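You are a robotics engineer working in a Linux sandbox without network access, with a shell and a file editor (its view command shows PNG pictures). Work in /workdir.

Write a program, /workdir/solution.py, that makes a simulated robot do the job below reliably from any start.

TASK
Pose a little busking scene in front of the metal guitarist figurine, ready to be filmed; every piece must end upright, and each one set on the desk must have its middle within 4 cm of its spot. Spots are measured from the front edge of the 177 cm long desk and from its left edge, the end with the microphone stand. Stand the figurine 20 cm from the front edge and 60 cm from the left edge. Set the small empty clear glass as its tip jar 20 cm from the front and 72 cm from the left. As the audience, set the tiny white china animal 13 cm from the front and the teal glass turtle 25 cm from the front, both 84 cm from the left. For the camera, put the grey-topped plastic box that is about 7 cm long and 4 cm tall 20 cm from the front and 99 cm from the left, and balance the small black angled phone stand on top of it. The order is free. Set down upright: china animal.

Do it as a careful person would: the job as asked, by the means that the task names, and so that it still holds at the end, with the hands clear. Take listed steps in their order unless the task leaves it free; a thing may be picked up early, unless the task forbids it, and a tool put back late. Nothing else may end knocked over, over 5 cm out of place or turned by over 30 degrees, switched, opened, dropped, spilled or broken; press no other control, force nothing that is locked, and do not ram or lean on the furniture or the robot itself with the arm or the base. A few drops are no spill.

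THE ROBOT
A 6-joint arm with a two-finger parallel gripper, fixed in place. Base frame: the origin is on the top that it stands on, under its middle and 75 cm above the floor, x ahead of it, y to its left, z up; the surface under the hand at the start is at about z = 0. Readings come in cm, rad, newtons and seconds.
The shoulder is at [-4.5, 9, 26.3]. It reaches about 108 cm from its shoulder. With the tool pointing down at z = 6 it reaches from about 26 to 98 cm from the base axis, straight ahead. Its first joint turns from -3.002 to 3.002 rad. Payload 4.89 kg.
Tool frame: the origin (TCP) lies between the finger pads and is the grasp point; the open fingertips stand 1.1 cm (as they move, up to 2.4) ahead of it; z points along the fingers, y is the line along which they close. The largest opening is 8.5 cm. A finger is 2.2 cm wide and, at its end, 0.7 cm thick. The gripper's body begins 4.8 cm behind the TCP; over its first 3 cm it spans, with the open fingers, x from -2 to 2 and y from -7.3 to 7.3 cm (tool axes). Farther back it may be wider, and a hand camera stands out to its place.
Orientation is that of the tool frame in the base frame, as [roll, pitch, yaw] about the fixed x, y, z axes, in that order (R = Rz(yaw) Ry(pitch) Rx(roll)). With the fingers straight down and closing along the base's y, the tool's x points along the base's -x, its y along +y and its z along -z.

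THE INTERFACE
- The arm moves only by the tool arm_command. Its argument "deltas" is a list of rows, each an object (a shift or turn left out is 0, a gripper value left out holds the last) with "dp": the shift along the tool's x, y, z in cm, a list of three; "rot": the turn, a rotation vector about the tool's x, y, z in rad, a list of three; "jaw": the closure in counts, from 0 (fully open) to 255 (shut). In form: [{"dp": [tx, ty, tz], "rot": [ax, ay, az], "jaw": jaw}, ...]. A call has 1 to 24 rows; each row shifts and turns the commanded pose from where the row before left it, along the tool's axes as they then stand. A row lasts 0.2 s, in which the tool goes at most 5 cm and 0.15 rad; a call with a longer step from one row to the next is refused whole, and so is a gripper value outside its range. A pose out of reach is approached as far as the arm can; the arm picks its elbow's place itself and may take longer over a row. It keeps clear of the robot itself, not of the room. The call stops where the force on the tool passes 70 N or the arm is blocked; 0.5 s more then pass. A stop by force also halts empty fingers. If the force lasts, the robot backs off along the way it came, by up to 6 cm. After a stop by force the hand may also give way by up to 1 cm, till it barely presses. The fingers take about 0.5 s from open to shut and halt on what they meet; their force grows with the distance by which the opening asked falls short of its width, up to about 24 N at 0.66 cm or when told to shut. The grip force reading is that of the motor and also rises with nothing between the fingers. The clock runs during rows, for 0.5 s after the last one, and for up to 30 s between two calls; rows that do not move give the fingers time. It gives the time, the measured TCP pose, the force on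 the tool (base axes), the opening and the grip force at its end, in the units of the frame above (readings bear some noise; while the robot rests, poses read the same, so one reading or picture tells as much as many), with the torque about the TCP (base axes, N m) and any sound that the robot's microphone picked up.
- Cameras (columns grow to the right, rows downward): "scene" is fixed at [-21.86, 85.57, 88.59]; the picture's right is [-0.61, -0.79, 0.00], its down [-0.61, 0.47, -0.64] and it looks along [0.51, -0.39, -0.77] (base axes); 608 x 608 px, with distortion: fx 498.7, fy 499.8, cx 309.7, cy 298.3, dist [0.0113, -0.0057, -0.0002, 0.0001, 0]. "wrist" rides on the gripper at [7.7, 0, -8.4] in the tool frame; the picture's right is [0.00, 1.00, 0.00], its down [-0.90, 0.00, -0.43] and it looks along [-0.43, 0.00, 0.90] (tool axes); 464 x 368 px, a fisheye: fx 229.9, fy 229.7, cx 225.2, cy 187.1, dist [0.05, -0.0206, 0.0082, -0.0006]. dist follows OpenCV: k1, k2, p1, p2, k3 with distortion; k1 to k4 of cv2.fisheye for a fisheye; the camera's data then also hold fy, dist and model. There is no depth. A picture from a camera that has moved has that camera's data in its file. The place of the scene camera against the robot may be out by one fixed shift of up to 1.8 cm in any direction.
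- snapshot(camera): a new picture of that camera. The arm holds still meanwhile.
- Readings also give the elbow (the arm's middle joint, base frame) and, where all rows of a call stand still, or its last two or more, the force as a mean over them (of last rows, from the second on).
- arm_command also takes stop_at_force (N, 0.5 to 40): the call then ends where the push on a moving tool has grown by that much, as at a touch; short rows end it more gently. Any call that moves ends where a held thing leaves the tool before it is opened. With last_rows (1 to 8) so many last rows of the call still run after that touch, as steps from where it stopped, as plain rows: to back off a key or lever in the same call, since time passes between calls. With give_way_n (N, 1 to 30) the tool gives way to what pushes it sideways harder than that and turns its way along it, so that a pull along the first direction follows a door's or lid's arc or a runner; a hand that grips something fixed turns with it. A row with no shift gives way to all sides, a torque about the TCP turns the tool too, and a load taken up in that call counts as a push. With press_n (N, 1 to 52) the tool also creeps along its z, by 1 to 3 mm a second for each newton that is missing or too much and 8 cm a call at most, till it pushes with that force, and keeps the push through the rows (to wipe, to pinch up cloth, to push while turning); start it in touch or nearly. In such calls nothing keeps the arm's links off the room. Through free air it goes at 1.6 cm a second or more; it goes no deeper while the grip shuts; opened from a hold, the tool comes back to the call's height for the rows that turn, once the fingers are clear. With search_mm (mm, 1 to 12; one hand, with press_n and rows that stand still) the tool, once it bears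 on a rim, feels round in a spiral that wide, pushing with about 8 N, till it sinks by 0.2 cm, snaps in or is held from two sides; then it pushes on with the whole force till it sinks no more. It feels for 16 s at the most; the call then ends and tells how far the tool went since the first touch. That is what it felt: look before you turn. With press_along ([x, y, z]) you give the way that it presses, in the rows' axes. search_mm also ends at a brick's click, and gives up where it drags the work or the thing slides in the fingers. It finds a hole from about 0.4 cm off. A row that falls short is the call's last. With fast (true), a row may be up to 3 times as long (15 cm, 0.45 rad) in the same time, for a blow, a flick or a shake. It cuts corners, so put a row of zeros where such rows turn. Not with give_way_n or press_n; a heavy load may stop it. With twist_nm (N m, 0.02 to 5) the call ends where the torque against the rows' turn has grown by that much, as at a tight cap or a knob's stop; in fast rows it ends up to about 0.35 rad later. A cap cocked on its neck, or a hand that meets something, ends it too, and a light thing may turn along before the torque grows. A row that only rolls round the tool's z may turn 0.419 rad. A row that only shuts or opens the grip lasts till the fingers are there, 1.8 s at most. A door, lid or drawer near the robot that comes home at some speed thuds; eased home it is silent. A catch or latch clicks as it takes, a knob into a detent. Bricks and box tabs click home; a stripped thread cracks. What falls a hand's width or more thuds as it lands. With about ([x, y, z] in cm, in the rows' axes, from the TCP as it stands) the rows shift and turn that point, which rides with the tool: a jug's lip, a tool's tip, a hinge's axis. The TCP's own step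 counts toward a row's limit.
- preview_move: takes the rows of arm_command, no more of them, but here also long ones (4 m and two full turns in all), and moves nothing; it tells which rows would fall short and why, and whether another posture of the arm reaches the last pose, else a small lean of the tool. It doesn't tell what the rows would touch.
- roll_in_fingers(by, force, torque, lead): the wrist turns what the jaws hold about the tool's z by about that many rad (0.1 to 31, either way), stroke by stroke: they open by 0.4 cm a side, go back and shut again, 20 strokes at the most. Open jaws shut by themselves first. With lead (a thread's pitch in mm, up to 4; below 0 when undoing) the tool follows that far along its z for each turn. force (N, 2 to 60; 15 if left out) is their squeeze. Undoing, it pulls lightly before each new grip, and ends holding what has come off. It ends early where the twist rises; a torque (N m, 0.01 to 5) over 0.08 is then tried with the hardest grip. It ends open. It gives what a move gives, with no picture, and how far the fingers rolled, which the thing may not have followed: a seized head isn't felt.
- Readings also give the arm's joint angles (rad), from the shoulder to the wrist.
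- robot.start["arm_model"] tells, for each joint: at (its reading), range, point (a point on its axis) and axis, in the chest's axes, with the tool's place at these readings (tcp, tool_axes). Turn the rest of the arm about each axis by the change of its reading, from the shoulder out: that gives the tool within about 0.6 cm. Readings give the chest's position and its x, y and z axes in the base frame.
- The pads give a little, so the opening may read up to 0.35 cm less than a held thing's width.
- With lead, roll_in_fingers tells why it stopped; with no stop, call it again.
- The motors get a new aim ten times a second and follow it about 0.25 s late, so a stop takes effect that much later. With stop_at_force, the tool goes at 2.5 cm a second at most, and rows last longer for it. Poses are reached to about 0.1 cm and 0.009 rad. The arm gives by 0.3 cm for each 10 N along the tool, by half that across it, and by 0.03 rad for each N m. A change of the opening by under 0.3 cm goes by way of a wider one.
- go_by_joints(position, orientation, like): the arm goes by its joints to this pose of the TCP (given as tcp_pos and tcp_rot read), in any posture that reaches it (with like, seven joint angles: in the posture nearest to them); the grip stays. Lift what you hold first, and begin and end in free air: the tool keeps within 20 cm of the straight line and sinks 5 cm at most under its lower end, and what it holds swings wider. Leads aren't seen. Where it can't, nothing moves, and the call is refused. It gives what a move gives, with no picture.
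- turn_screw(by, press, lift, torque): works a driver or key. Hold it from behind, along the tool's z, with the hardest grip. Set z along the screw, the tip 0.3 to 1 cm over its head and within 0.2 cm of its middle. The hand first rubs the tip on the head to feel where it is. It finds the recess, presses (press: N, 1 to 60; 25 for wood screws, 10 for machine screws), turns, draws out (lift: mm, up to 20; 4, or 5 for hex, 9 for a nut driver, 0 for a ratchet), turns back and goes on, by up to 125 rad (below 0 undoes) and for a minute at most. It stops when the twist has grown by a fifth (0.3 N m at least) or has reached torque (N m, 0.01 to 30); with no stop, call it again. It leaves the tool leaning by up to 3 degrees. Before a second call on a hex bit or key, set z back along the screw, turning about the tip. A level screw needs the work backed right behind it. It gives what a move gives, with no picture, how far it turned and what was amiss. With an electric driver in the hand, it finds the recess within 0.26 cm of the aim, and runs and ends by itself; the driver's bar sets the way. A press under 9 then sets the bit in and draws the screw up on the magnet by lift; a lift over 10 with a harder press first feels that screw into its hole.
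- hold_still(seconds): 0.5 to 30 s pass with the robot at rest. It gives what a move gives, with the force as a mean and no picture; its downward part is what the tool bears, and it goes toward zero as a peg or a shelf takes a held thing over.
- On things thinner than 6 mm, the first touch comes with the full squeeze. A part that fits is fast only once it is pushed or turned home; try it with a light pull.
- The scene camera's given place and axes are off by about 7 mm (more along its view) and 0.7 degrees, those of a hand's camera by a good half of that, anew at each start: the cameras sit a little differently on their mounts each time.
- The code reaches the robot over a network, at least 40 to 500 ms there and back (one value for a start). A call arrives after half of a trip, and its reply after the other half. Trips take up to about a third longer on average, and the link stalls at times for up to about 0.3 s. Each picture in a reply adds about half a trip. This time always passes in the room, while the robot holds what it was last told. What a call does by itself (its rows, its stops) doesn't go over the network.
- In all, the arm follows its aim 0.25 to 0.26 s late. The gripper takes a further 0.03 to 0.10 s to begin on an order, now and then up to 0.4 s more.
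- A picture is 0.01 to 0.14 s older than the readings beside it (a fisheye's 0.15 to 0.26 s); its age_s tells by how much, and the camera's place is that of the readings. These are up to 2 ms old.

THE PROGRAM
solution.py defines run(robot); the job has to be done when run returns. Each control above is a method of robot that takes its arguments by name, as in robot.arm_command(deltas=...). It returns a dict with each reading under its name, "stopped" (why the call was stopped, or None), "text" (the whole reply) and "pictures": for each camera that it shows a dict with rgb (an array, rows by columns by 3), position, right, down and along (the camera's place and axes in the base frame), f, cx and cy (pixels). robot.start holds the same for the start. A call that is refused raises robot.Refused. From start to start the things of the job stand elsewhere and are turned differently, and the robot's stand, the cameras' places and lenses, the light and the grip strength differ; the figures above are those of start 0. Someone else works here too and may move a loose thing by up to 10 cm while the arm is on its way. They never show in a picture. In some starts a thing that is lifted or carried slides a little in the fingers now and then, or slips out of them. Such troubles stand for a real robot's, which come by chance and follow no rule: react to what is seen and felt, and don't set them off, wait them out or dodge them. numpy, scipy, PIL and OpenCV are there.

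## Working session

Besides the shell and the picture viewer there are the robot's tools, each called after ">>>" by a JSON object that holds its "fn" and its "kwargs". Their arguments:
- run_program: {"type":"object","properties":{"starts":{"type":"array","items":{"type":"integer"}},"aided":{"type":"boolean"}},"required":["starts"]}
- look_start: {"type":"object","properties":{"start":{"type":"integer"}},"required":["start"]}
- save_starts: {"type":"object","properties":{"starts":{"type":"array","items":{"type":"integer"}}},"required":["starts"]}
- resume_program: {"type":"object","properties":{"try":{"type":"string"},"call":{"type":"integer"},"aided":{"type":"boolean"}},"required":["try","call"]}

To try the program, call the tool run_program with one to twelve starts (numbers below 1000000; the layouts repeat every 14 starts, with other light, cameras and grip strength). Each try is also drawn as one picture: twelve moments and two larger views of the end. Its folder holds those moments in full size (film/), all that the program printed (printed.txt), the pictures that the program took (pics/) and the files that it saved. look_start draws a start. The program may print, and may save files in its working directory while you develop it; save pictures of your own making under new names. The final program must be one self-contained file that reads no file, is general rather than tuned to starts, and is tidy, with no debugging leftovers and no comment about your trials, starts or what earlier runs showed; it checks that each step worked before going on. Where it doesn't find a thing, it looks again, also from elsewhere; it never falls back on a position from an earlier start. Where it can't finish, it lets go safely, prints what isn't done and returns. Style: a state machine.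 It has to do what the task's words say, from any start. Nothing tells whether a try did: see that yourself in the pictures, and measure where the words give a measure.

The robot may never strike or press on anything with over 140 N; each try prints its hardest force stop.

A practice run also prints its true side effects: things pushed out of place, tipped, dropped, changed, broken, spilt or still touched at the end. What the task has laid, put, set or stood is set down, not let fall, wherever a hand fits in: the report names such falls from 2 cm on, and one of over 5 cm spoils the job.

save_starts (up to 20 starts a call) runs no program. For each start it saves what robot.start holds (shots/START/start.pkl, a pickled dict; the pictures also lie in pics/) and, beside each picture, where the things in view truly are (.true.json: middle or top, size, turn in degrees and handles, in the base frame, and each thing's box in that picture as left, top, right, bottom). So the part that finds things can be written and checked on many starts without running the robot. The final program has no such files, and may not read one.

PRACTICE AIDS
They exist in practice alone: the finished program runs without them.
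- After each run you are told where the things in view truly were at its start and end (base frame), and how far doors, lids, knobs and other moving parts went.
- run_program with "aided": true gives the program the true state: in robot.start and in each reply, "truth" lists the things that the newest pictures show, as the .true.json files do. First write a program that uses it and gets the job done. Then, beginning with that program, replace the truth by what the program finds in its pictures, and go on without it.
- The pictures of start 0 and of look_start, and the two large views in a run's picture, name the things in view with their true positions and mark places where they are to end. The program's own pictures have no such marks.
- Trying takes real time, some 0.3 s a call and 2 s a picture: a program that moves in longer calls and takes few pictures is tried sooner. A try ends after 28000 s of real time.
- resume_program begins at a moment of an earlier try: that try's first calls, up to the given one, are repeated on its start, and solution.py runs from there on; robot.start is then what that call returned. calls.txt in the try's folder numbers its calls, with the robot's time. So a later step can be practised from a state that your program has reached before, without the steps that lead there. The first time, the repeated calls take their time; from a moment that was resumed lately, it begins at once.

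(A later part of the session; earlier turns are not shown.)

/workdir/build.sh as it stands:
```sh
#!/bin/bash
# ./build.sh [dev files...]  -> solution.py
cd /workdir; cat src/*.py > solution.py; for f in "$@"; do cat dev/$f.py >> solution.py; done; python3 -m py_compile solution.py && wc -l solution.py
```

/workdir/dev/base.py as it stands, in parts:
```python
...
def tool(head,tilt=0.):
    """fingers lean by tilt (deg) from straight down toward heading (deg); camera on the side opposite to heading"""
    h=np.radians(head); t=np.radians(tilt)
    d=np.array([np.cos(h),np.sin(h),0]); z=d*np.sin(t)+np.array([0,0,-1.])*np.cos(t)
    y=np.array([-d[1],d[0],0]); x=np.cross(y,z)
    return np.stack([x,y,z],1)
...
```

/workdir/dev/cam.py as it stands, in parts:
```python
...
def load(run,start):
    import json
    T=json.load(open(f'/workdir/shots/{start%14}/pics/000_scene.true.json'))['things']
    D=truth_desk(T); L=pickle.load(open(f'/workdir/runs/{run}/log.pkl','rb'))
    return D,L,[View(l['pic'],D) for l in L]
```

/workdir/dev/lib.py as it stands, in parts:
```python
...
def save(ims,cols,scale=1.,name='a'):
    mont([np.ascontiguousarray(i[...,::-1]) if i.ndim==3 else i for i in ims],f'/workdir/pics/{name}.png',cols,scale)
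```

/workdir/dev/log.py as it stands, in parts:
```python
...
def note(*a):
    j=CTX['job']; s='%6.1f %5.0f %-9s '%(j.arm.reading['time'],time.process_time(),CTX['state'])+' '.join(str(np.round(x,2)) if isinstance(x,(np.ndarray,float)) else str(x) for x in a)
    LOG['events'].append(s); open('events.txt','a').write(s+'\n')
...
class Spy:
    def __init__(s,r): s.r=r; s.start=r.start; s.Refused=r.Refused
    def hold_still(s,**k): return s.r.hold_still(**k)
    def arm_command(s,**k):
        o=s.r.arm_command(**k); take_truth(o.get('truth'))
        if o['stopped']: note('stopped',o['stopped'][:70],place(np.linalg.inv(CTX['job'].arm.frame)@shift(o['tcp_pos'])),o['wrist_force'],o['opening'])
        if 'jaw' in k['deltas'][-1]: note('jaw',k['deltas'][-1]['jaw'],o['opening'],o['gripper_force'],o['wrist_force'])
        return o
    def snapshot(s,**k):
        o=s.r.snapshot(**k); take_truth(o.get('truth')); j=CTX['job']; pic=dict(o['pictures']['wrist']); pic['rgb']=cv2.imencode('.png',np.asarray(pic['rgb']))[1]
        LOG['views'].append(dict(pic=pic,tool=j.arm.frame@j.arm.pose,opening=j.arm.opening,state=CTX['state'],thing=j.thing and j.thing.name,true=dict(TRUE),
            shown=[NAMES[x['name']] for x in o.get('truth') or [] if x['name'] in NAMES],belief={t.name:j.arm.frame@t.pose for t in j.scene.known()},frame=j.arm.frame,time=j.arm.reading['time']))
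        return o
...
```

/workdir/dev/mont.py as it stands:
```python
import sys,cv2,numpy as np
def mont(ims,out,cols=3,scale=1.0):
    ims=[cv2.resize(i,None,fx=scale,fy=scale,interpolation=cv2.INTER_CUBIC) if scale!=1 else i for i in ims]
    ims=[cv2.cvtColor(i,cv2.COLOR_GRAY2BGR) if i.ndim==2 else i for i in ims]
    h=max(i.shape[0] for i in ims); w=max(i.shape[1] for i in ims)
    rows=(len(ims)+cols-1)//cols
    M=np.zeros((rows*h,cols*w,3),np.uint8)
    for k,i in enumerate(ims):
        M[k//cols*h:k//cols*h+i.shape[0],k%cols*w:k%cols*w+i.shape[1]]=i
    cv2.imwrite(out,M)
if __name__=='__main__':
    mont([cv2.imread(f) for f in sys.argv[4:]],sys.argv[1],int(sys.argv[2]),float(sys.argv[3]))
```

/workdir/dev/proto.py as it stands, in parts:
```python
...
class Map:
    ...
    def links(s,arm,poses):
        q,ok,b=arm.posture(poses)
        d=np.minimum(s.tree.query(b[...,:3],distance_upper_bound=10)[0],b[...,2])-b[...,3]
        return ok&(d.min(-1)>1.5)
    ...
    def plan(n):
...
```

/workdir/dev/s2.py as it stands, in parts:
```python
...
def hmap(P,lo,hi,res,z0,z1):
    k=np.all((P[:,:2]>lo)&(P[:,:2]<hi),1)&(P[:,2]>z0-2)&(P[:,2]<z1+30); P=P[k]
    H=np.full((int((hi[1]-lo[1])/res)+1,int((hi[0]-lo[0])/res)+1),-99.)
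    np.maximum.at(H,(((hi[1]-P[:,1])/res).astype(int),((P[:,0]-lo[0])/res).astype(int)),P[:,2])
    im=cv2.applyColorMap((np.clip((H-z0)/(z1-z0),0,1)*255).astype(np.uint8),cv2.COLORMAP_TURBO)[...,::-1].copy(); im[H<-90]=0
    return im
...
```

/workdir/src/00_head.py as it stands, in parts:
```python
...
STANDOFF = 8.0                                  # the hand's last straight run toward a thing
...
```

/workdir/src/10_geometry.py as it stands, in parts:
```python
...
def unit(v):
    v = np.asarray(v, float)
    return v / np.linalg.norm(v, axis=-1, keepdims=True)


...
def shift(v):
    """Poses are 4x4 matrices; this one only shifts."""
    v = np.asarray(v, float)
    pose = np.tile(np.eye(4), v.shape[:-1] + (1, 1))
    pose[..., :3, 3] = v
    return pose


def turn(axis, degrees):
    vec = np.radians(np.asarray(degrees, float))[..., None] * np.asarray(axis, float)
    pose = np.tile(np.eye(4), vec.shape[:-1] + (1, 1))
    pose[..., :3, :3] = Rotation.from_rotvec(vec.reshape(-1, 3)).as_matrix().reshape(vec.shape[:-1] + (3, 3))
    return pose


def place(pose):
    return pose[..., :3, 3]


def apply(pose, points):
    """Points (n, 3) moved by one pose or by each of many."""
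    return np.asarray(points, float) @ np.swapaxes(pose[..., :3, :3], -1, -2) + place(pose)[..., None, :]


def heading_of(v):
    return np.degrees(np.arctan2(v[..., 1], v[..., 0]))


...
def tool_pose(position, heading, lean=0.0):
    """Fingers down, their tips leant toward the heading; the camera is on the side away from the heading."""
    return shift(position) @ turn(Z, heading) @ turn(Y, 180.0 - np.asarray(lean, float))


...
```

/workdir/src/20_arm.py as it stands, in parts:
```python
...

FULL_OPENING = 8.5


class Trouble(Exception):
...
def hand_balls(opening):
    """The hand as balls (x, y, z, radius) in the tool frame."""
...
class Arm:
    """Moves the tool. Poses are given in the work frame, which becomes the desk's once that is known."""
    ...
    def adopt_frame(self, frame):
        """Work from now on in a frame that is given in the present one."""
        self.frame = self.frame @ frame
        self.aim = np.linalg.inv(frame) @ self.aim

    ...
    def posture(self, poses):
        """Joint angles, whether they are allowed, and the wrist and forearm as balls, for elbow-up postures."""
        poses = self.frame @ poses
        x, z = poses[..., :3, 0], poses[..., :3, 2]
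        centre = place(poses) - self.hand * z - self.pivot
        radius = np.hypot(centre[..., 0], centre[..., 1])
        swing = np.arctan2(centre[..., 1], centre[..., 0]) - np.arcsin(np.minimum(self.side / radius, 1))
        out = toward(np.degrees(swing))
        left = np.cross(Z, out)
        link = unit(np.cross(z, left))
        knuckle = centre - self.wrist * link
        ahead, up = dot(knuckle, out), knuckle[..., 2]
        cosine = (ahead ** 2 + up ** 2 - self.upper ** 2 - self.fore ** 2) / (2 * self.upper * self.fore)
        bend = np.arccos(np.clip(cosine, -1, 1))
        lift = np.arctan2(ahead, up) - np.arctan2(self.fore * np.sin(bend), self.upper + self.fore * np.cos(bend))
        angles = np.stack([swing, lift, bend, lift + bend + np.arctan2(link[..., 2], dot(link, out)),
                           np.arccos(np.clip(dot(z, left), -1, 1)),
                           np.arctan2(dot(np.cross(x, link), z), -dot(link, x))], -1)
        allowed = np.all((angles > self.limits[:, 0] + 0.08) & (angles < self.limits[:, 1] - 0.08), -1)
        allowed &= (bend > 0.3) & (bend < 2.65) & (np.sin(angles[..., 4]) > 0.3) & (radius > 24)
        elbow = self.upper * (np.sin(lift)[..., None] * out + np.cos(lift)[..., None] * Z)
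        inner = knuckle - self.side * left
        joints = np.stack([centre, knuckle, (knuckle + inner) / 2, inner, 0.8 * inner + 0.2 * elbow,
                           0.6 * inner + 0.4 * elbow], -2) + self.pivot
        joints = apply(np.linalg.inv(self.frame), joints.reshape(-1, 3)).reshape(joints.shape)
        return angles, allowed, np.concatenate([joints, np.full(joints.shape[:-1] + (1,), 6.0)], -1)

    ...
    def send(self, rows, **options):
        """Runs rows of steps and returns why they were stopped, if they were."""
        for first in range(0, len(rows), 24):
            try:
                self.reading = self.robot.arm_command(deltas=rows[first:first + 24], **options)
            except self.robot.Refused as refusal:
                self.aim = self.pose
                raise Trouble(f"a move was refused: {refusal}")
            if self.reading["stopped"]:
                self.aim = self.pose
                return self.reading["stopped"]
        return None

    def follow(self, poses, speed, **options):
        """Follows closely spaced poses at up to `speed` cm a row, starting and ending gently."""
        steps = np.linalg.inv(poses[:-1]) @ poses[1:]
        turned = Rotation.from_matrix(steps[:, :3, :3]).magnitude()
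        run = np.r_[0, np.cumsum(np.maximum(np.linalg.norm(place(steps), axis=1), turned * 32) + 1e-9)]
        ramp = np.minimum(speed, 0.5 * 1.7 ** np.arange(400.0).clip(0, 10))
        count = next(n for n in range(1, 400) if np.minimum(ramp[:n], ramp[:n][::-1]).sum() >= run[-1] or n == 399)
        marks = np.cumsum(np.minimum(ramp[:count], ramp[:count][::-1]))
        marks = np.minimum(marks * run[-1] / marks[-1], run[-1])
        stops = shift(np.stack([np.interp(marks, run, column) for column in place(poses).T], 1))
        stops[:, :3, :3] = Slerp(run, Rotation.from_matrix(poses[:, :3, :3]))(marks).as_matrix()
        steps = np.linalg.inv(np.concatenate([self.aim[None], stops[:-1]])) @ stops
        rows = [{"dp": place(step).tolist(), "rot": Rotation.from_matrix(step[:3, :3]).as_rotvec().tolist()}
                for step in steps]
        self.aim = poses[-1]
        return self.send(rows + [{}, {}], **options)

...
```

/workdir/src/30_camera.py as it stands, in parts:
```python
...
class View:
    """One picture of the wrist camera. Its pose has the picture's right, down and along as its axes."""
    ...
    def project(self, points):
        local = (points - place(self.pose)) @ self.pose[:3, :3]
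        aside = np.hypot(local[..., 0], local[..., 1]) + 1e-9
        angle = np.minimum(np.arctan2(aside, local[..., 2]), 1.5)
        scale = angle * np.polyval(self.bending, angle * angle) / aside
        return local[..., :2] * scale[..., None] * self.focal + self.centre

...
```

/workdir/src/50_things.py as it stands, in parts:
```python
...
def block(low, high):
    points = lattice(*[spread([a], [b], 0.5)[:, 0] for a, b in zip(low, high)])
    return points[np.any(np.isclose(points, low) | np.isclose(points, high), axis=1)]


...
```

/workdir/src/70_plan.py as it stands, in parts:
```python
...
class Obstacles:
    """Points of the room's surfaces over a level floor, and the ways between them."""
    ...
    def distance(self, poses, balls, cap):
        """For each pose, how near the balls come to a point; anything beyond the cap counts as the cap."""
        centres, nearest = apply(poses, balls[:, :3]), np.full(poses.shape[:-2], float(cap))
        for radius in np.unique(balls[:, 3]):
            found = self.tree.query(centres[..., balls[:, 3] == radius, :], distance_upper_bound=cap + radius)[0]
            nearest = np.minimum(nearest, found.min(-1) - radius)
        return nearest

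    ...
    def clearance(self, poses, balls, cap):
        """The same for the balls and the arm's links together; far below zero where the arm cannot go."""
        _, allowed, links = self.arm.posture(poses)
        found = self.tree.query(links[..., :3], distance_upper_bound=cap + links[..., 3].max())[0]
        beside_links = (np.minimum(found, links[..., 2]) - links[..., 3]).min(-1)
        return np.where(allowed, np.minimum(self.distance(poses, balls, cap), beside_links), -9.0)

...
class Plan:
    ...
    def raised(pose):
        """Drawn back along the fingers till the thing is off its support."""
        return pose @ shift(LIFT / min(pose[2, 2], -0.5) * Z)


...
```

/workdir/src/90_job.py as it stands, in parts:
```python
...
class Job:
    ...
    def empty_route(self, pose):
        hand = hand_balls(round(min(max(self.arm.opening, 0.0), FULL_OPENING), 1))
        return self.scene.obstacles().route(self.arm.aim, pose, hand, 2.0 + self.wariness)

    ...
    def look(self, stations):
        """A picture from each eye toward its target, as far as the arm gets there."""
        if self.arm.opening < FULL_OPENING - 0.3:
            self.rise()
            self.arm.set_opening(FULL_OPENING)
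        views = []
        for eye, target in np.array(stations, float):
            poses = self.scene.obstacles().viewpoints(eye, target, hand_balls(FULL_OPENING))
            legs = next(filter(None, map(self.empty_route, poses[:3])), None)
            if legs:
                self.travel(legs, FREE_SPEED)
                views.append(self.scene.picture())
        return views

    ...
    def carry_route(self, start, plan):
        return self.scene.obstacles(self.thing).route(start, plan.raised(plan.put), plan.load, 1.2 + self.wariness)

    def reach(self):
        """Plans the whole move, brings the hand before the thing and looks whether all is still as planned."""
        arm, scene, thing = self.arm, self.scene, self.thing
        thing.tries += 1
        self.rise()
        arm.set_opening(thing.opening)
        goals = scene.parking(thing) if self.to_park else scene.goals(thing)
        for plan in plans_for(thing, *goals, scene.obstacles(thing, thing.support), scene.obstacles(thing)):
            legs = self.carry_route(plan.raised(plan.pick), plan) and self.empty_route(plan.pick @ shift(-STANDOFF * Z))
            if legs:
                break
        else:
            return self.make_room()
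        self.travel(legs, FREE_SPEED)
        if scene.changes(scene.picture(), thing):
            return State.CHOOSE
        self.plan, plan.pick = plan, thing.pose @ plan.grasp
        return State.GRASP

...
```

```bash
cd /workdir && python3 - <<'EOF'
s=open('src/20_arm.py').read()
s=s.replace("allowed &= (bend > 0.3) & (bend < 2.65) & (np.sin(angles[..., 4]) > 0.3) & (radius > 24)",
"allowed &= (lift > -0.27) & (bend > 0.3) & (bend < 2.75) & (np.sin(angles[..., 4]) > 0.3) & (radius > 24)")
s=s.replace('''            if self.reading["stopped"]:
                self.aim = self.pose
                return self.reading["stopped"]
        return None
''','''            if self.reading["stopped"] or any(key.startswith("out of reach") for key in self.reading):
                self.aim = self.pose
                return True
        return False

    def rows_through(self, poses):
        steps = np.linalg.inv(np.concatenate([self.aim[None], poses[:-1]])) @ poses
        return [{"dp": place(step).tolist(), "rot": Rotation.from_matrix(step[:3, :3]).as_rotvec().tolist()}
                for step in steps]

    def approves(self, legs):
        """Whether the robot itself finds that it can follow these legs without meeting its own body."""
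        poses, corners = np.concatenate(legs), np.cumsum([len(leg) for leg in legs]) - 1
        between = np.linspace(0, len(poses) - 1, max(25 - len(corners), 2)).astype(int)[1:]
        try:
            answer = self.robot.preview_move(deltas=self.rows_through(poses[np.union1d(corners, between)])[:24])
        except self.robot.Refused:
            return False
        return "would fall short" not in answer
''')
s=s.replace('"""Runs rows of steps and returns why they were stopped, if they were."""','"""Runs rows of steps and returns whether they were cut short."""')
a=s.index("        steps = np.linalg.inv(np.concatenate([self.aim[None], stops[:-1]]))"); b=s.index("        return self.send(rows + [{}, {}]")
s=s[:a]+"        rows, self.aim = self.rows_through(stops), poses[-1]\n"+s[b:]
open('src/20_arm.py','w').write(s)
s=open('src/70_plan.py').read()
s=s.replace("distance_upper_bound=cap + links[..., 3].max())[0]","distance_upper_bound=cap + LINK_RADIUS)[0]").replace("self.tree.query(links[..., :3], ","self.tree.query(links, ").replace("(np.minimum(found, links[..., 2]) - links[..., 3]).min(-1)","np.minimum(found, links[..., 2]).min(-1) - LINK_RADIUS")
open('src/70_plan.py','w').write(s)
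s=open('src/20_arm.py').read()
s=s.replace('''        joints = apply(np.linalg.inv(self.frame), joints.reshape(-1, 3)).reshape(joints.shape)
        return angles, allowed, np.concatenate([joints, np.full(joints.shape[:-1] + (1,), 6.0)], -1)''','''        return angles, allowed, apply(np.linalg.inv(self.frame), joints.reshape(-1, 3)).reshape(joints.shape)''')
s=s.replace("and the wrist and forearm as balls, for elbow-up postures","and points along the wrist and forearm, with the elbow up")
s=s.replace("FULL_OPENING = 8.5\n","FULL_OPENING = 8.5\nLINK_RADIUS = 6.0\n")
open('src/20_arm.py','w').write(s)
s=open('src/90_job.py').read()
s=s.replace('''            legs = next(filter(None, map(self.empty_route, poses[:3])), None)
''','''            legs = next(filter(self.arm.approves, filter(None, map(self.empty_route, poses[:4]))), None)
''')
s=s.replace('''            legs = self.carry_route(plan.raised(plan.pick), plan) and self.empty_route(plan.pick @ shift(-STANDOFF * Z))
            if legs:
''','''            onward = self.carry_route(plan.raised(plan.pick), plan)
            legs = onward and self.empty_route(plan.pick @ shift(-STANDOFF * Z))
            if legs and arm.approves([*legs, plan.pick[None], *onward, plan.put[None]]):
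''')
open('src/90_job.py','w').write(s)
s=open('dev/log.py').read()
s=s.replace("    def hold_still(s,**k)","""    def preview_move(s,**k):
        try: o=s.r.preview_move(**k)
        except s.Refused as e: note('preview refused',str(e)[:100]); raise
        if 'would fall short' in o: note('preview short',o['would fall short'][-130:])
        return o
    def hold_still(s,**k)""")
s=s.replace("        if 'jaw' in","        for key in o:\n            if key.startswith('out of reach'): note('SHORT',o[key][:120])\n        if 'jaw' in")
open('dev/log.py','w').write(s)
EOF
./build.sh log aid
```

```text
1174 solution.py
```

>>> {"fn": "run_program", "kwargs": {"starts": [0,2,9], "aided": true}}

```text
start 0: the program ran to its end; ended at 755 s after 348 calls; force stops 0; side effects: none; picture: runs/013_start0/film.png
truly, at the start (base frame, cm): guitarist figurine middle [12.6, 57.2, 8.9], turned -134.0 degrees; desk front strip top [0.5, 50.0, 0.0], turned -90.0 degrees; small glass middle [13.3, 44.6, 1.8], turned -70.0 degrees; small china animal middle [59.0, 77.0, 26.7], turned -90.0 degrees; project box middle [20.0, 36.0, 2.1], turned -90.0 degrees; phone stand middle [22.7, 45.5, 3.3], turned -28.0 degrees; teal glass turtle middle [61.4, 53.8, 26.8], turned -78.0 degrees; orange lip balm middle [58.8, 45.9, 26.6], turned 22.0 degrees; baseball middle [60.3, 40.4, 27.9], turned -30.0 degrees
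truly, at the end (base frame, cm): guitarist figurine middle [5.5, 76.6, 8.9], turned -123.0 degrees; desk front strip top [0.5, 50.0, 0.0], turned -90.0 degrees; small glass middle [6.0, 65.0, 1.8], turned -60.0 degrees; small china animal middle [-1.2, 52.8, 1.3], turned -76.0 degrees; project box middle [6.0, 37.9, 2.1], turned -70.0 degrees; phone stand middle [22.7, 45.5, 3.3], turned -28.0 degrees; teal glass turtle middle [11.2, 52.5, 2.6], turned -60.0 degrees; jack plug middle [21.0, 69.2, 0.5], turned -91.0 degrees; patch cable middle [25.7, 75.3, 0.3]; plush toy middle [23.1, 82.8, 2.1]; jack plug middle [34.0, 75.3, 0.5], turned -25.0 degrees; mute button middle [19.6, 91.5, 3.1], slid to -0.0 (shut 0.0, open 0.3); red wire middle [31.3, 56.2, 1.2]; mute box middle [20.1, 92.4, 1.4], turned -74.0 degrees; small speaker middle [33.3, 56.2, 0.8], turned -104.0 degrees; microphone cable middle [34.1, 84.8, 0.5]
truly, parts that move: mute button slides from 0 (shut) to 3 (open) mm: -0 at the start, -0 to -0 on the way, -0 at the end; microphone turns from -25 (shut) to 25 (open) degrees: 0 at the start, 0 to 0 on the way, 0 at the end; head thumb screw turns from 0 (shut) to 180 (open) degrees: 0 at the start, 0 to 0 on the way, 0 at the end; microphone pole slides from 0 (shut) to 60 (open) mm: -0 at the start, -0 to -0 on the way, -0 at the end; left control key slides from 0 (shut) to 4 (open) mm: -0 at the start, -0 to -0 on the way, -0 at the end; system key slides from 0 (shut) to 4 (open) mm: -0 at the start, -0 to -0 on the way, -0 at the end; left shift key slides from 0 (shut) to 4 (open) mm: -0 at the start, -0 to -0 on the way, -0 at the end; caps lock key slides from 0 (shut) to 4 (open) mm: -0 at the start, -0 to -0 on the way, -0 at the end
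there is no room to move the phone stand
there is no room to move the phone stand
there is no room to move the phone stand
there is no room to move the phone stand
there is no room to move the phone stand
there is no room to move the phone stand
not done: phone stand

start 2: the program ran to its end; ended at 722 s after 380 calls; force stops 0; side effects: white mouse tipped; picture: runs/013_start2/film.png
truly, at the start (base frame, cm): guitarist figurine middle [52.4, 35.3, 8.9], turned 72.0 degrees; desk front strip top [32.2, 31.5, 0.0], turned -135.0 degrees; small glass middle [36.9, 27.2, 1.8], turned -119.0 degrees; small china animal middle [99.1, 16.9, 26.7], turned -42.0 degrees; project box middle [37.2, 9.8, 2.1], turned -143.0 degrees; phone stand middle [44.0, 15.0, 3.3], turned -105.0 degrees; teal glass turtle middle [77.9, -8.9, 26.8], turned -123.0 degrees; grey eraser middle [79.1, -1.5, 24.7], turned -129.0 degrees; monitor power button middle [82.2, -6.5, 33.1], slid to -0.0 (shut 0.0, open 0.2); orange lip balm middle [70.5, -12.7, 26.6], turned -23.0 degrees
truly, at the end (base frame, cm): guitarist figurine middle [55.3, 47.3, 8.9], turned 82.0 degrees; desk front strip top [32.2, 31.5, 0.0], turned -135.0 degrees; small glass middle [46.6, 38.2, 1.8], turned -115.0 degrees; small china animal middle [99.1, 10.5, 26.4], turned -17.0 degrees; project box middle [27.7, 19.1, 2.1], turned -125.0 degrees; phone stand middle [44.0, 15.0, 3.3], turned -105.0 degrees; teal glass turtle middle [41.7, 25.9, 2.6], turned -105.0 degrees; jack plug middle [60.3, 30.5, 0.5], turned -136.0 degrees; plush toy middle [71.4, 38.7, 2.1]; patch cable middle [67.9, 31.5, 0.3]; mute button middle [75.0, 47.3, 3.1], slid to -0.0 (shut 0.0, open 0.3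); mute box middle [76.0, 47.6, 1.4], turned -119.0 degrees; jack plug middle [73.7, 25.7, 0.5], turned -70.0 degrees; red wire middle [58.3, 14.1, 1.2]; wire connector middle [77.0, 28.8, 0.2], turned -140.0 degrees; mute box lead middle [85.5, 44.1, 6.6]
truly, parts that move: monitor power button slides from 0 (shut) to 2 (open) mm: -0 at the start, -0 to -0 on the way, -0 at the end; mute button slides from 0 (shut) to 3 (open) mm: -0 at the start, -0 to -0 on the way, -0 at the end; microphone turns from -25 (shut) to 25 (open) degrees: 0 at the start, 0 to 0 on the way, 0 at the end; head thumb screw turns from 0 (shut) to 180 (open) degrees: 0 at the start, 0 to 0 on the way, 0 at the end; left control key slides from 0 (shut) to 4 (open) mm: -0 at the start, -0 to -0 on the way, -0 at the end; system key slides from 0 (shut) to 4 (open) mm: -0 at the start, -0 to -0 on the way, -0 at the end; left shift key slides from 0 (shut) to 4 (open) mm: -0 at the start, -0 to -0 on the way, -0 at the end; caps lock key slides from 0 (shut) to 4 (open) mm: -0 at the start, -0 to -0 on the way, -0 at the end
there is no room to move the phone stand
there is no room to move the phone stand
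there is no room to move the phone stand
there is no room to move the phone stand
there is no room to move the phone stand
there is no room to move the phone stand
grasp: the fingers did not close on the china animal as they should
not done: phone stand, china animal

start 9: the program ran to its end; ended at 830 s after 381 calls; force stops 0; side effects: none; picture: runs/013_start9/film.png
truly, at the start (base frame, cm): guitarist figurine middle [52.7, 35.9, 8.9], turned -98.0 degrees; desk front strip top [35.7, 35.0, 0.0], turned -135.0 degrees; small glass middle [27.4, 34.1, 1.8], turned 59.0 degrees; small china animal middle [96.1, 12.7, 26.7], turned -135.0 degrees; project box middle [39.6, 11.3, 2.1], turned -135.0 degrees; phone stand middle [49.3, 18.0, 3.3], turned 155.0 degrees; teal glass turtle middle [81.5, -5.4, 26.8], turned -123.0 degrees; baseball middle [71.2, -14.0, 27.9], turned -75.0 degrees; orange lip balm middle [74.1, -9.1, 26.6], turned -23.0 degrees; finned heat sink middle [73.9, -8.9, 25.0], turned -135.0 degrees; rubber ring middle [54.8, -36.4, 24.5], turned -135.0 degrees
truly, at the end (base frame, cm): guitarist figurine middle [58.2, 49.7, 8.9], turned -89.0 degrees; desk front strip top [35.7, 35.0, 0.0], turned -135.0 degrees; small glass middle [50.4, 41.5, 1.8], turned 55.0 degrees; small china animal middle [36.8, 38.6, 1.3], turned -120.0 degrees; project box middle [30.9, 22.9, 2.1], turned -115.0 degrees; phone stand middle [49.3, 18.0, 3.3], turned 155.0 degrees; teal glass turtle middle [45.2, 29.1, 2.6], turned -93.0 degrees; jack plug middle [63.8, 34.1, 0.5], turned -136.0 degrees; patch cable middle [71.4, 35.1, 0.3]; plush toy middle [74.9, 42.2, 2.1]; jack plug middle [77.3, 29.2, 0.5], turned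 -70.0 degrees; mute button middle [78.6, 50.8, 3.1], slid to -0.0 (shut 0.0, open 0.3); red wire middle [61.9, 17.6, 1.2]; mute box middle [79.6, 51.2, 1.4], turned -119.0 degrees; small speaker middle [63.3, 16.2, 0.8], turned -149.0 degrees; microphone cable middle [84.1, 35.9, 0.5]
truly, parts that move: mute button slides from 0 (shut) to 3 (open) mm: -0 at the start, -0 to -0 on the way, -0 at the end; microphone turns from -25 (shut) to 25 (open) degrees: 0 at the start, 0 to 0 on the way, 0 at the end; head thumb screw turns from 0 (shut) to 180 (open) degrees: 0 at the start, 0 to 0 on the way, 0 at the end; left control key slides from 0 (shut) to 4 (open) mm: -0 at the start, -0 to -0 on the way, -0 at the end; system key slides from 0 (shut) to 4 (open) mm: -0 at the start, -0 to -0 on the way, -0 at the end; left shift key slides from 0 (shut) to 4 (open) mm: -0 at the start, -0 to -0 on the way, -0 at the end; caps lock key slides from 0 (shut) to 4 (open) mm: -0 at the start, -0 to -0 on the way, -0 at the end; left alt key slides from 0 (shut) to 4 (open) mm: -0 at the start, -0 to -0 on the way, -0 at the end
there is no room to move the phone stand
there is no room to move the phone stand
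there is no room to move the phone stand
there is no room to move the phone stand
there is no room to move the phone stand
there is no room to move the phone stand
grasp: the fingers met something on their way to the china animal
not done: phone stand
```

```bash
cd /workdir; grep -v -e jaw -e 'no room' runs/013_start2/events.txt | cut -c1-190 | awk 'NR<=4 || /china|turtle|TRUE|preview|SHORT/' ; echo; grep -e china -e TRUE -e stopped runs/013_start9/events.txt | tail -22 | cut -c1-190; tail -30 runs/013_start2/events.txt | grep jaw; grep -c preview runs/013_start*/events.txt
```

```text
  13.6     1 find_front -> FIND_LEFT None
  37.1     3 find_left -> SURVEY None
  79.4    37 survey    -> CHOOSE None
 112.9    41 reach     plan pick [71.   26.65 16.9 ] z [-0.  0. -1.] x [ 0.91 -0.41 -0.  ] inobj [ 0.2 -0.2 16.9] put [60.34 20.38 16.9 ] z [-0.  0. -1.]
 445.2   155 study     -> CHOOSE turtle err [0. 0. 0.] yaw 0.0 tilt 0
 467.6   157 reach     -> GRASP turtle err [0. 0. 0.] yaw 0.0 tilt 0
 478.4   157 grasp     -> LIFT turtle open 6.98 F [0.8, 0.0, 3.1] at [-0.08  0.03  0.05] tilt 0
 480.5   157 lift      -> CARRY turtle open 6.98 F [-0.6, 0.6, -2.5] at [0.65 0.19 1.53] tilt 0
 513.4   158 carry     -> SET_DOWN turtle open 6.98 F [0.3, -0.7, -2.9] at [0.43 0.18 1.58] tilt 0
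 516.4   158 set_down  -> RELEASE turtle open 6.98 F [0.0, -0.2, -2.8] at [-0.24 -0.16  0.06] tilt 0
 520.9   158 release   -> CHOOSE turtle err [0. 0. 0.] yaw 0.0 tilt 0
 558.2   178 study     -> CHOOSE china animal err [0. 0. 0.] yaw 0.0 tilt 3
 588.6   183 reach     -> GRASP china animal err [0. 0. 0.] yaw 0.0 tilt 3
 590.5   183 grasp     TRUE-MOVED china animal [50.02 72.13 25.3 ] [54.54 76.65 24.6 ] tilt 83
 602.0   183 grasp     TROUBLE the fingers did not close on the china animal as they should
 602.0   183 recover   -> CHOOSE china animal
 644.5   186 search    -> SURVEY china animal
 687.1   208 survey    -> CHOOSE china animal
 721.7   208 review    -> CHOOSE china animal
 721.7   208 finish    -> DONE china animal

 173.7    35 set_down  stopped stopped in row 10: the force on the tool changed by as much as was ask [59.8  19.2  16.92] [0.6, -0.3, -2.7] 2.78
 216.4    37 set_down  stopped stopped in row 10: the force on the tool changed by as much as was ask [71.97 20.32  3.18] [0.5, 0.2, -0.6] 4.68
 257.3    39 set_down  stopped stopped in row 8: the force on the tool changed by as much as was aske [98.98 19.7   3.63] [0.2, -0.7, -1.1] 4.79
 631.1   156 set_down  stopped stopped in row 7: the force on the tool changed by as much as was aske [84.34 25.11  3.16] [-0.8, 1.4, -3.1] 6.66
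 669.0   179 study     -> CHOOSE china animal err [0. 0. 0.] yaw 0.0 tilt 3
 704.4   186 reach     -> GRASP china animal err [0. 0. 0.] yaw 0.0 tilt 3
 710.3   186 grasp     stopped stopped in row 5: the force on the tool changed by as much as was aske [60.7  72.07 29.83] [-0.1, 0.0, 0.2] 2.53
 716.0   186 grasp     TROUBLE the fingers met something on their way to the china animal
 716.0   186 recover   -> CHOOSE china animal
 754.1   187 search    -> CHOOSE china animal err [0. 0. 0.] yaw 0.0 tilt 3
 775.6   196 reach     -> GRASP china animal err [0. 0. 0.] yaw 0.0 tilt 3
 786.1   196 grasp     -> LIFT china animal open 1.6 F [0.7, -0.1, -0.2] at [-0.04 -0.02  0.04] tilt 7
 788.3   196 lift      -> CARRY china animal open 1.6 F [0.3, -0.5, 0.2] at [ 0.49 -0.36  1.56] tilt 7
 800.9   197 carry     -> SET_DOWN china animal open 1.6 F [0.2, -0.4, -0.7] at [0.46 0.03 1.25] tilt 7
 800.9   197 set_down  stopped stopped in row 9: the force on the tool changed by as much as was aske [84.43 12.6   3.05] [0.3, 0.0, 0.7] 1.6
 804.1   197 set_down  -> RELEASE china animal open 1.6 F [0.3, 0.0, 0.7] at [-0.14 -0.03 -0.05] tilt 7
 809.1   197 release   -> CHOOSE china animal err [0.  0.  0.1] yaw 0.0 tilt 3
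 829.1   198 review    -> CHOOSE china animal
 829.1   198 finish    -> DONE china animal
 364.0   124 reach     jaw 69.7 6.22 0.0 [-0.2, 0.0, -0.2]
 376.8   124 study     jaw 0.0 8.52 0.1 [0.6, -0.2, 0.5]
 445.2   155 reach     jaw 0.0 8.52 0.0 [-0.3, -0.4, 0.3]
 475.0   157 grasp     jaw 116.48 6.98 32.0 [0.8, 0.0, 3.1]
 516.4   158 release   jaw 0.0 8.54 0.1 [-0.5, -0.6, -1.0]
 558.2   178 reach     jaw 180.89 2.43 0.0 [0.4, -0.1, -0.4]
 596.4   183 grasp     jaw 223.87 1.03 0.0 [0.3, 0.1, 0.3]
 597.9   183 grasp     jaw 180.89 2.43 0.1 [0.1, -0.4, 0.8]
 604.0   183 search    jaw 0.0 8.51 0.1 [-0.3, -0.1, 0.5]
runs/013_start0/events.txt:0
runs/013_start2/events.txt:0
runs/013_start9/events.txt:0
```

View /workdir/runs/013_start2/film.png

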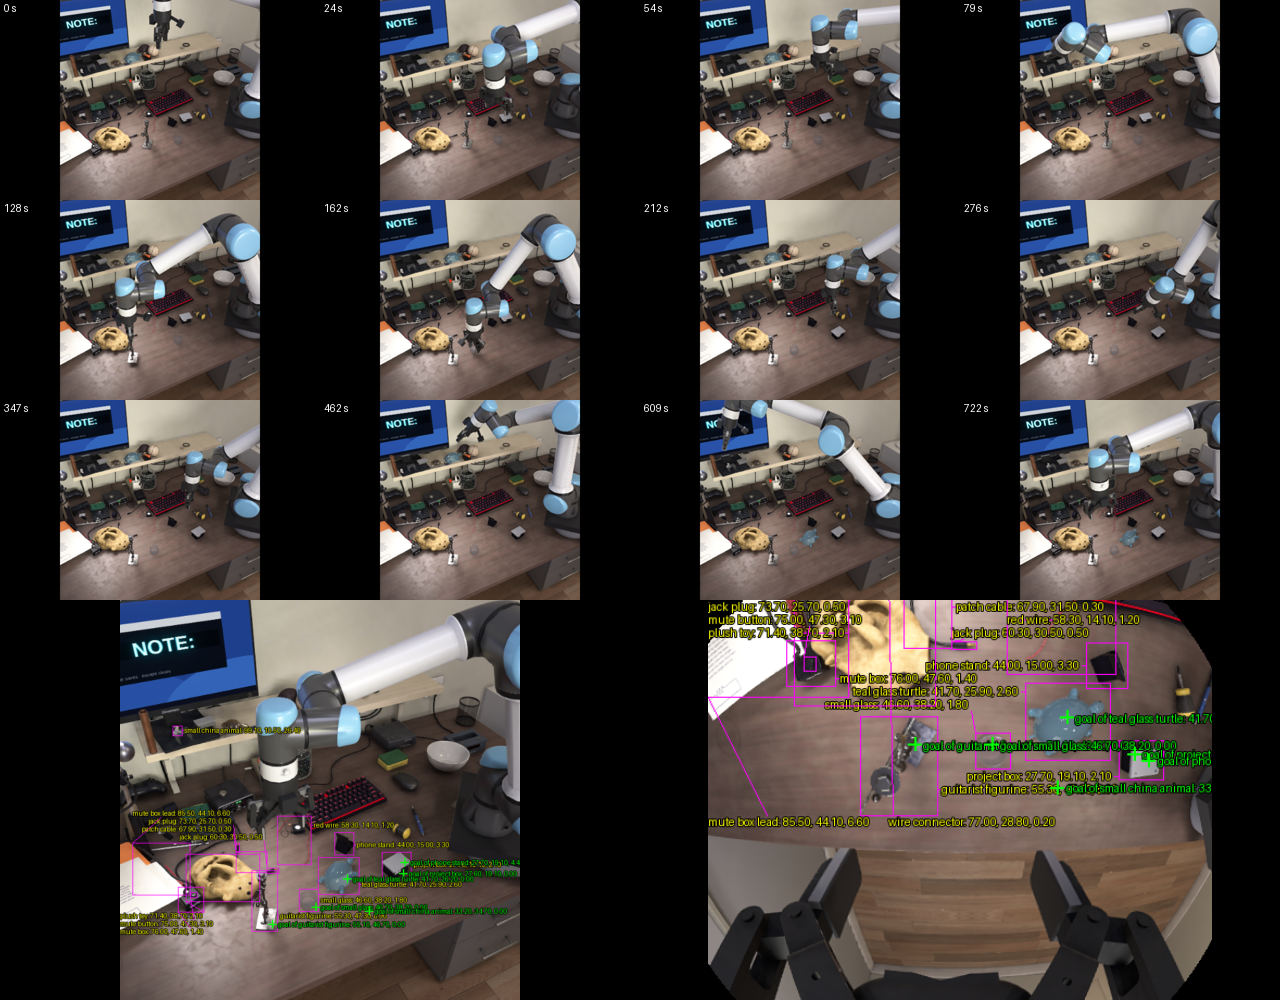

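```bash
cd /workdir && cat >> dev/lib.py <<'EOF'
def loadlog(run,calibrated=True):
    L=pickle.load(open(f'/workdir/runs/{run}/log.pkl','rb')); Fi=np.linalg.inv(L['F'] if 'F' in L else L['frame']); V=[]
    for v in L['views']:
        p=dict(v['pic']); p['rgb']=cv2.imdecode(p['rgb'],1); w=View(p,v['tool'],v['opening']); w.pose=Fi@w.reported@L['mount']
        w.state,w.thing,w.time,w.shown,w.tool,w.opening=v['state'],v['thing'],v['time'],v['shown'],Fi@v['tool'],v['opening']
        w.true={n:(Fi@p,t) for n,(p,t) in v['true'].items()}; w.belief={n:Fi@p for n,p in v['belief'].items()}; V.append(w)
    return L,V
def crop(v,p,half=4.,size=220,img=None):
    c=v.project(np.array(p,float)); r=half/np.linalg.norm(np.array(p)-place(v.pose))*230; k=size/2/r
    M=np.array([[k,0,size/2-k*c[0]],[0,k,size/2-k*c[1]]]); return cv2.warpAffine(v.rgb if img is None else img,M,(size,size),flags=cv2.INTER_CUBIC),M
EOF
python3 - <<'EOF'
import sys; sys.path.insert(0,'dev')
from lib import *
L,V=loadlog('013_start2')
W=[v for v in V if v.thing=='china animal' and v.state in('reach','search','study')]
print([(v.state,v.time) for v in W])
print(place(W[7].tool),W[7].tool[:3,2])
save([crop(v,[53,75,26],8,330)[0] for v in W[2:3]+W[5:6]+W[7:8]+W[10:15]],4)
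EOF
```

```text
[('study', 526.4), ('study', 545.4), ('study', 548.5), ('study', 551.8), ('study', 555.1), ('study', 558.2), ('reach', 588.6), ('search', 608.2), ('search', 621.1), ('search', 624.2), ('search', 627.4), ('search', 630.7), ('search', 633.8), ('search', 637.6), ('search', 641.0), ('search', 644.5)]
[54.36 65.77 45.02] [-0.34  0.09 -0.94]
```

View /workdir/pics/a.png

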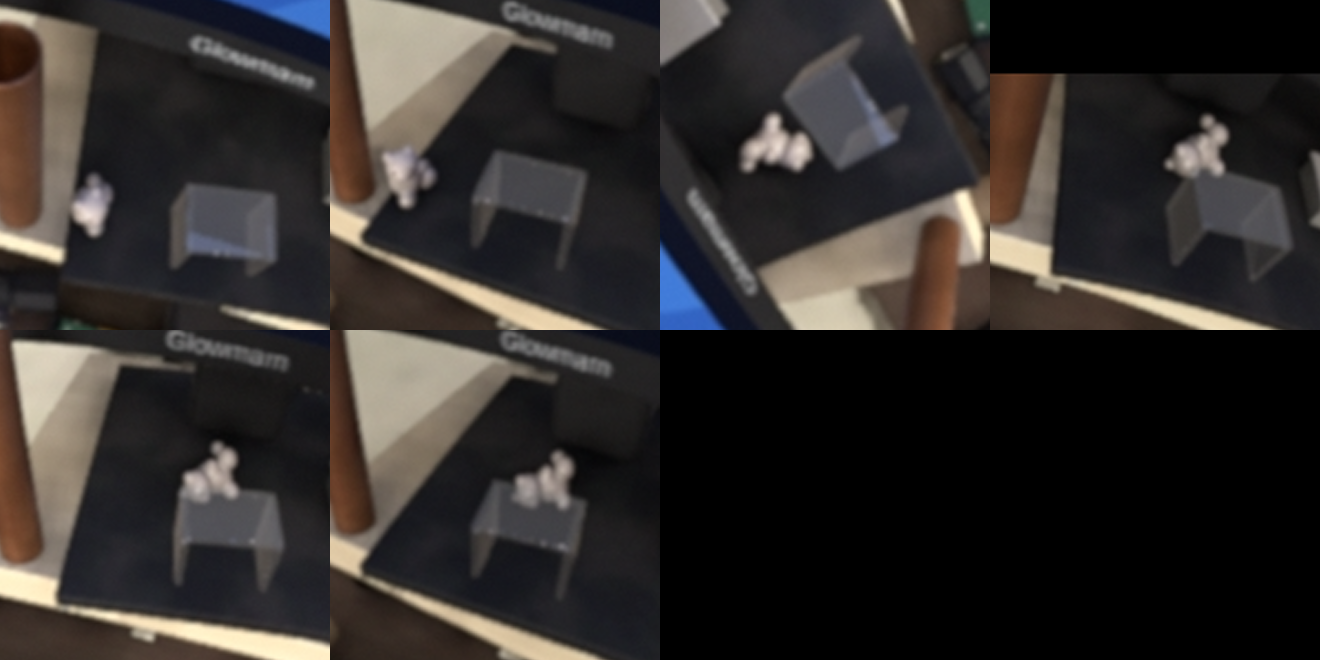

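```bash
cd /workdir && grep 'plan pick' runs/013_start2/events.txt | tail -1; grep 'plan pick' runs/013_start9/events.txt | tail -3;  grep 'plan pick' runs/013_start0/events.txt | tail -2; awk '$2>585 && $2<603' runs/013_start2/calls.txt; cat > dev/x1.py <<'EOF'

def run(robot):
    arm=Arm(robot); F=shift([32.2,31.5,0])@turn(Z,-135)@shift([-87,-14.5,0]); arm.adopt_frame(F)
    def show(T):
        for x in T:
            if 'china' in x['name']:
                p=place(np.linalg.inv(F)@shift(x['centre'])); print(arm.reading['time'],place(arm.pose).round(2),p.round(2),x['tilt'],(np.linalg.inv(arm.pose)@np.r_[p,1])[:3].round(2),arm.reading['wrist_force'])
    show(robot.snapshot(camera='wrist')['truth'])
    for k in range(14):
        arm.send([{'dp':[0,0,.5]}]); show(arm.reading['truth'])
    robot.snapshot(camera='wrist')
EOF
./build.sh x1
```

```text
 588.6   183 reach     plan pick [50.75 71.15 28.42] z [-0.35  0.23 -0.91] x [ 0.76 -0.49 -0.42] inobj [-1.02 -0.68  3.12] put [85.1  12.46  3.12] z [-0.42  0.04 -0.91]
 601.1   155 reach     plan pick [82.78 75.37 26.57] z [-0.41 -0.09 -0.91] x [ 0.89  0.19 -0.42] inobj [ 0.69 -0.    2.37] put [84.07 25.05  2.37] z [-0.32 -0.27 -0.91]
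 704.4   186 reach     plan pick [60.26 72.33 28.4 ] z [-0.25  0.23 -0.94] x [ 0.7  -0.63 -0.34] inobj [ 0.2  -0.65  3.1 ] put [84.57 12.63  3.1 ] z [-0.34  0.01 -0.94]
 775.6   196 reach     plan pick [60.26 72.33 28.4 ] z [-0.25  0.23 -0.94] x [ 0.7  -0.63 -0.34] inobj [ 0.2  -0.65  3.1 ] put [84.57 12.63  3.1 ] z [-0.34  0.01 -0.94]
 588.2   168 reach     plan pick [83.14 75.39 26.34] z [-0.63 -0.13 -0.77] x [-0.75 -0.16  0.64] inobj [ 1.04 -0.    2.14] put [84.38 25.22  2.14] z [-0.56 -0.32 -0.77]
 701.9   197 reach     plan pick [60.44 72.14 28.43] z [-0.37  0.33 -0.87] x [ 0.64 -0.58 -0.5 ] inobj [ 0.44 -0.86  3.13] put [84.89 12.62  3.13] z [-0.5   0.02 -0.87]
294 585.8 s arm_command
295 588.6 s arm_command
296 588.8 s snapshot
297 590.5 s arm_command
298 593.8 s arm_command
299 596.4 s arm_command
300 597.9 s arm_command
301 599.3 s arm_command
302 602.0 s arm_command
1094 solution.py
```

>>> {"fn": "resume_program", "kwargs": {"try": "013_start2", "call": 296, "aided": true}}

```text
start 2: the program ran to its end; ended at 597 s after 16 calls; force stops 0; side effects: white mouse tipped; picture: runs/014_start2/film.png
truly, at the start (base frame, cm): guitarist figurine middle [52.4, 35.3, 8.9], turned 72.0 degrees; desk front strip top [32.2, 31.5, 0.0], turned -135.0 degrees; small glass middle [36.9, 27.2, 1.8], turned -119.0 degrees; small china animal middle [99.1, 16.9, 26.7], turned -42.0 degrees; project box middle [37.2, 9.8, 2.1], turned -143.0 degrees; phone stand middle [44.0, 15.0, 3.3], turned -105.0 degrees; teal glass turtle middle [77.9, -8.9, 26.8], turned -123.0 degrees; grey eraser middle [79.1, -1.5, 24.7], turned -129.0 degrees; monitor power button middle [82.2, -6.5, 33.1], slid to -0.0 (shut 0.0, open 0.2); orange lip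 balm middle [70.5, -12.7, 26.6], turned -23.0 degrees
truly, at the end (base frame, cm): guitarist figurine middle [55.4, 47.3, 8.9], turned 82.0 degrees; desk front strip top [32.2, 31.5, 0.0], turned -135.0 degrees; small glass middle [46.7, 38.3, 1.8], turned -115.0 degrees; small china animal middle [99.1, 10.5, 26.4], turned -17.0 degrees; project box middle [27.6, 19.0, 2.1], turned -125.0 degrees; phone stand middle [44.0, 15.0, 3.3], turned -105.0 degrees; teal glass turtle middle [41.7, 26.0, 2.6], turned -105.0 degrees; copper pipe middle [100.9, 19.6, 30.7], turned -135.0 degrees; acrylic riser middle [94.9, 12.6, 26.9], turned -123.0 degrees; plastic case lid middle [93.6, 2.8, 26.7], turned -127.0 degrees; small plastic case middle [93.6, 2.8, 26.0], turned -127.0 degrees; head thumb screw middle [95.5, 35.8, 28.0], turned to 0.0 degrees (shut 0.0, open 180.0); brass turtle middle [85.2, 0.5, 25.7], turned -131.0 degrees; microphone pole middle [96.8, 37.5, 20.2], slid to -0.0 (shut 0.0, open 6.0); microphone middle [93.3, 39.3, 37.6], turned to 0.0 degrees (shut -25.0, open 25.0); microphone lead middle [98.6, 40.7, 22.1]
truly, parts that move: monitor power button slides from 0 (shut) to 2 (open) mm: -0 at the start, -0 to -0 on the way, -0 at the end; mute button slides from 0 (shut) to 3 (open) mm: -0 at the start, -0 to -0 on the way, -0 at the end; microphone turns from -25 (shut) to 25 (open) degrees: 0 at the start, 0 to 0 on the way, 0 at the end; head thumb screw turns from 0 (shut) to 180 (open) degrees: 0 at the start, 0 to 0 on the way, 0 at the end; left control key slides from 0 (shut) to 4 (open) mm: -0 at the start, -0 to -0 on the way, -0 at the end; system key slides from 0 (shut) to 4 (open) mm: -0 at the start, -0 to -0 on the way, -0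 at the end; left shift key slides from 0 (shut) to 4 (open) mm: -0 at the start, -0 to -0 on the way, -0 at the end; caps lock key slides from 0 (shut) to 4 (open) mm: -0 at the start, -0 to -0 on the way, -0 at the end
584.9 [53.59 69.27 35.71] [50.02 72.13 26.7 ] 3 [-0.29 -0.48 10.09] [0.1, 0.3, -0.3]
586.1 [53.33 69.39 35.31] [50.02 72.13 26.7 ] 3 [-0.2  -0.52  9.61] [0.2, -0.7, 1.0]
586.9 [53.16 69.48 34.85] [50.02 72.13 26.7 ] 3 [-0.23 -0.53  9.11] [0.9, -0.4, 1.7]
587.8 [52.98 69.56 34.45] [50.87 73.12 26.7 ] 15 [-0.05 -1.85  8.59] [-0.1, -1.7, -0.1]
588.6 [52.85 69.75 33.97] [54.54 76.65 26.4 ] 83 [ 1.15 -6.72  7.83] [-0.2, 0.4, 0.2]
589.5 [52.63 69.86 33.46] [54.54 76.65 26.4 ] 83 [ 1.15 -6.75  7.26] [-0.2, 0.4, 0.8]
590.3 [52.42 69.94 33.01] [54.54 76.65 26.4 ] 83 [ 1.16 -6.8   6.76] [-0.2, 0.6, 0.4]
591.1 [52.24 70.04 32.64] [54.54 76.65 26.4 ] 83 [ 1.18 -6.81  6.34] [0.8, -0.4, -0.6]
592.0 [52.01 70.16 32.09] [54.54 76.65 26.4 ] 83 [ 1.19 -6.84  5.73] [1.1, -0.1, -0.2]
592.8 [51.86 70.33 31.7 ] [54.54 76.65 26.4 ] 83 [ 1.21 -6.77  5.29] [0.6, 1.0, -0.3]
593.7 [51.7  70.42 31.22] [54.54 76.65 26.4 ] 83 [ 1.18 -6.78  4.78] [0.1, 0.3, -0.6]
594.5 [51.47 70.55 30.8 ] [54.54 76.65 26.4 ] 83 [ 1.24 -6.8   4.28] [-0.7, 0.4, -0.4]
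595.3 [51.38 70.6  30.35] [54.54 76.65 26.4 ] 83 [ 1.14 -6.8   3.83] [0.1, -0.2, -0.1]
596.2 [51.14 70.74 29.89] [54.54 76.65 26.4 ] 83 [ 1.19 -6.82  3.3 ] [0.1, -0.8, 0.1]
597.0 [50.99 70.86 29.43] [54.54 76.65 26.4 ] 83 [ 1.17 -6.8   2.8 ] [-0.2, 0.2, -0.6]
```

```bash
cd /workdir && cat > dev/s6.py <<'EOF'
from lib import *
from s2 import hmap
def obox(c,s,yaw): return apply(shift(c)@turn(Z,yaw),block(-np.array(s)/2,np.array(s)/2))
riser=obox((56,72.2,26.9),(4,3,3.1),12); mon=block((40,77,32.3),(81.2,78.6,50))
ims=[]
for run,z,p in (('013_start9',[-0.25,0.23,-0.94],[60.26,72.33,28.4]),('013_start0',[-0.37,0.33,-0.87],[60.44,72.14,28.43])):
    L,V=loadlog(run); z=unit(z); T=tool_pose(p,heading_of(z),np.degrees(np.arccos(-z[2])))@turn(Z,180)
    for nm,P in (('riser',riser),('mon',mon)):
        O=Obstacles(None,P); print(run,nm,[O.distance(T@shift(-k*Z),hand_balls(2.5),3).round(2) for k in (0,1.5,3)])
    nm,Fr,S=[m for m in L['maps']][-1]; S=apply(np.linalg.inv(L['F'])@Fr,S); print([m[0] for m in L['maps']])
    ims.append(cv2.resize(hmap(S[S[:,2]<31],(44,64),(76,84),.3,22,32),None,fx=4,fy=4,interpolation=0))
    k=(S[:,1]>68); ims.append(cv2.resize(hmap(S[k][:,[0,2,1]]*[1,1,-1],(35,22),(100,62),.5,-82,-68),None,fx=3.3,fy=3.3,interpolation=0))
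    nm,Fr,S=L['maps'][0]; S=apply(np.linalg.inv(L['F'])@Fr,S)
    ims.append(cv2.resize(hmap(S,(20,-5),(140,90),.6,-2,45),None,fx=2.1,fy=1.7,interpolation=0))
save(ims,3)
EOF
cd dev; python3 s6.py
```

```text
013_start9 riser [np.float64(-0.28), np.float64(-0.04), np.float64(0.85)]
013_start9 mon [np.float64(-0.07), np.float64(0.28), np.float64(0.62)]
['survey', 'study', 'study', 'study', 'study', 'study', 'study', 'study', 'study']
013_start0 riser [np.float64(-0.31), np.float64(0.0), np.float64(1.1)]
013_start0 mon [np.float64(1.6), np.float64(2.1), np.float64(2.6)]
['survey', 'study', 'study', 'study', 'study', 'study', 'study', 'study', 'study']
```

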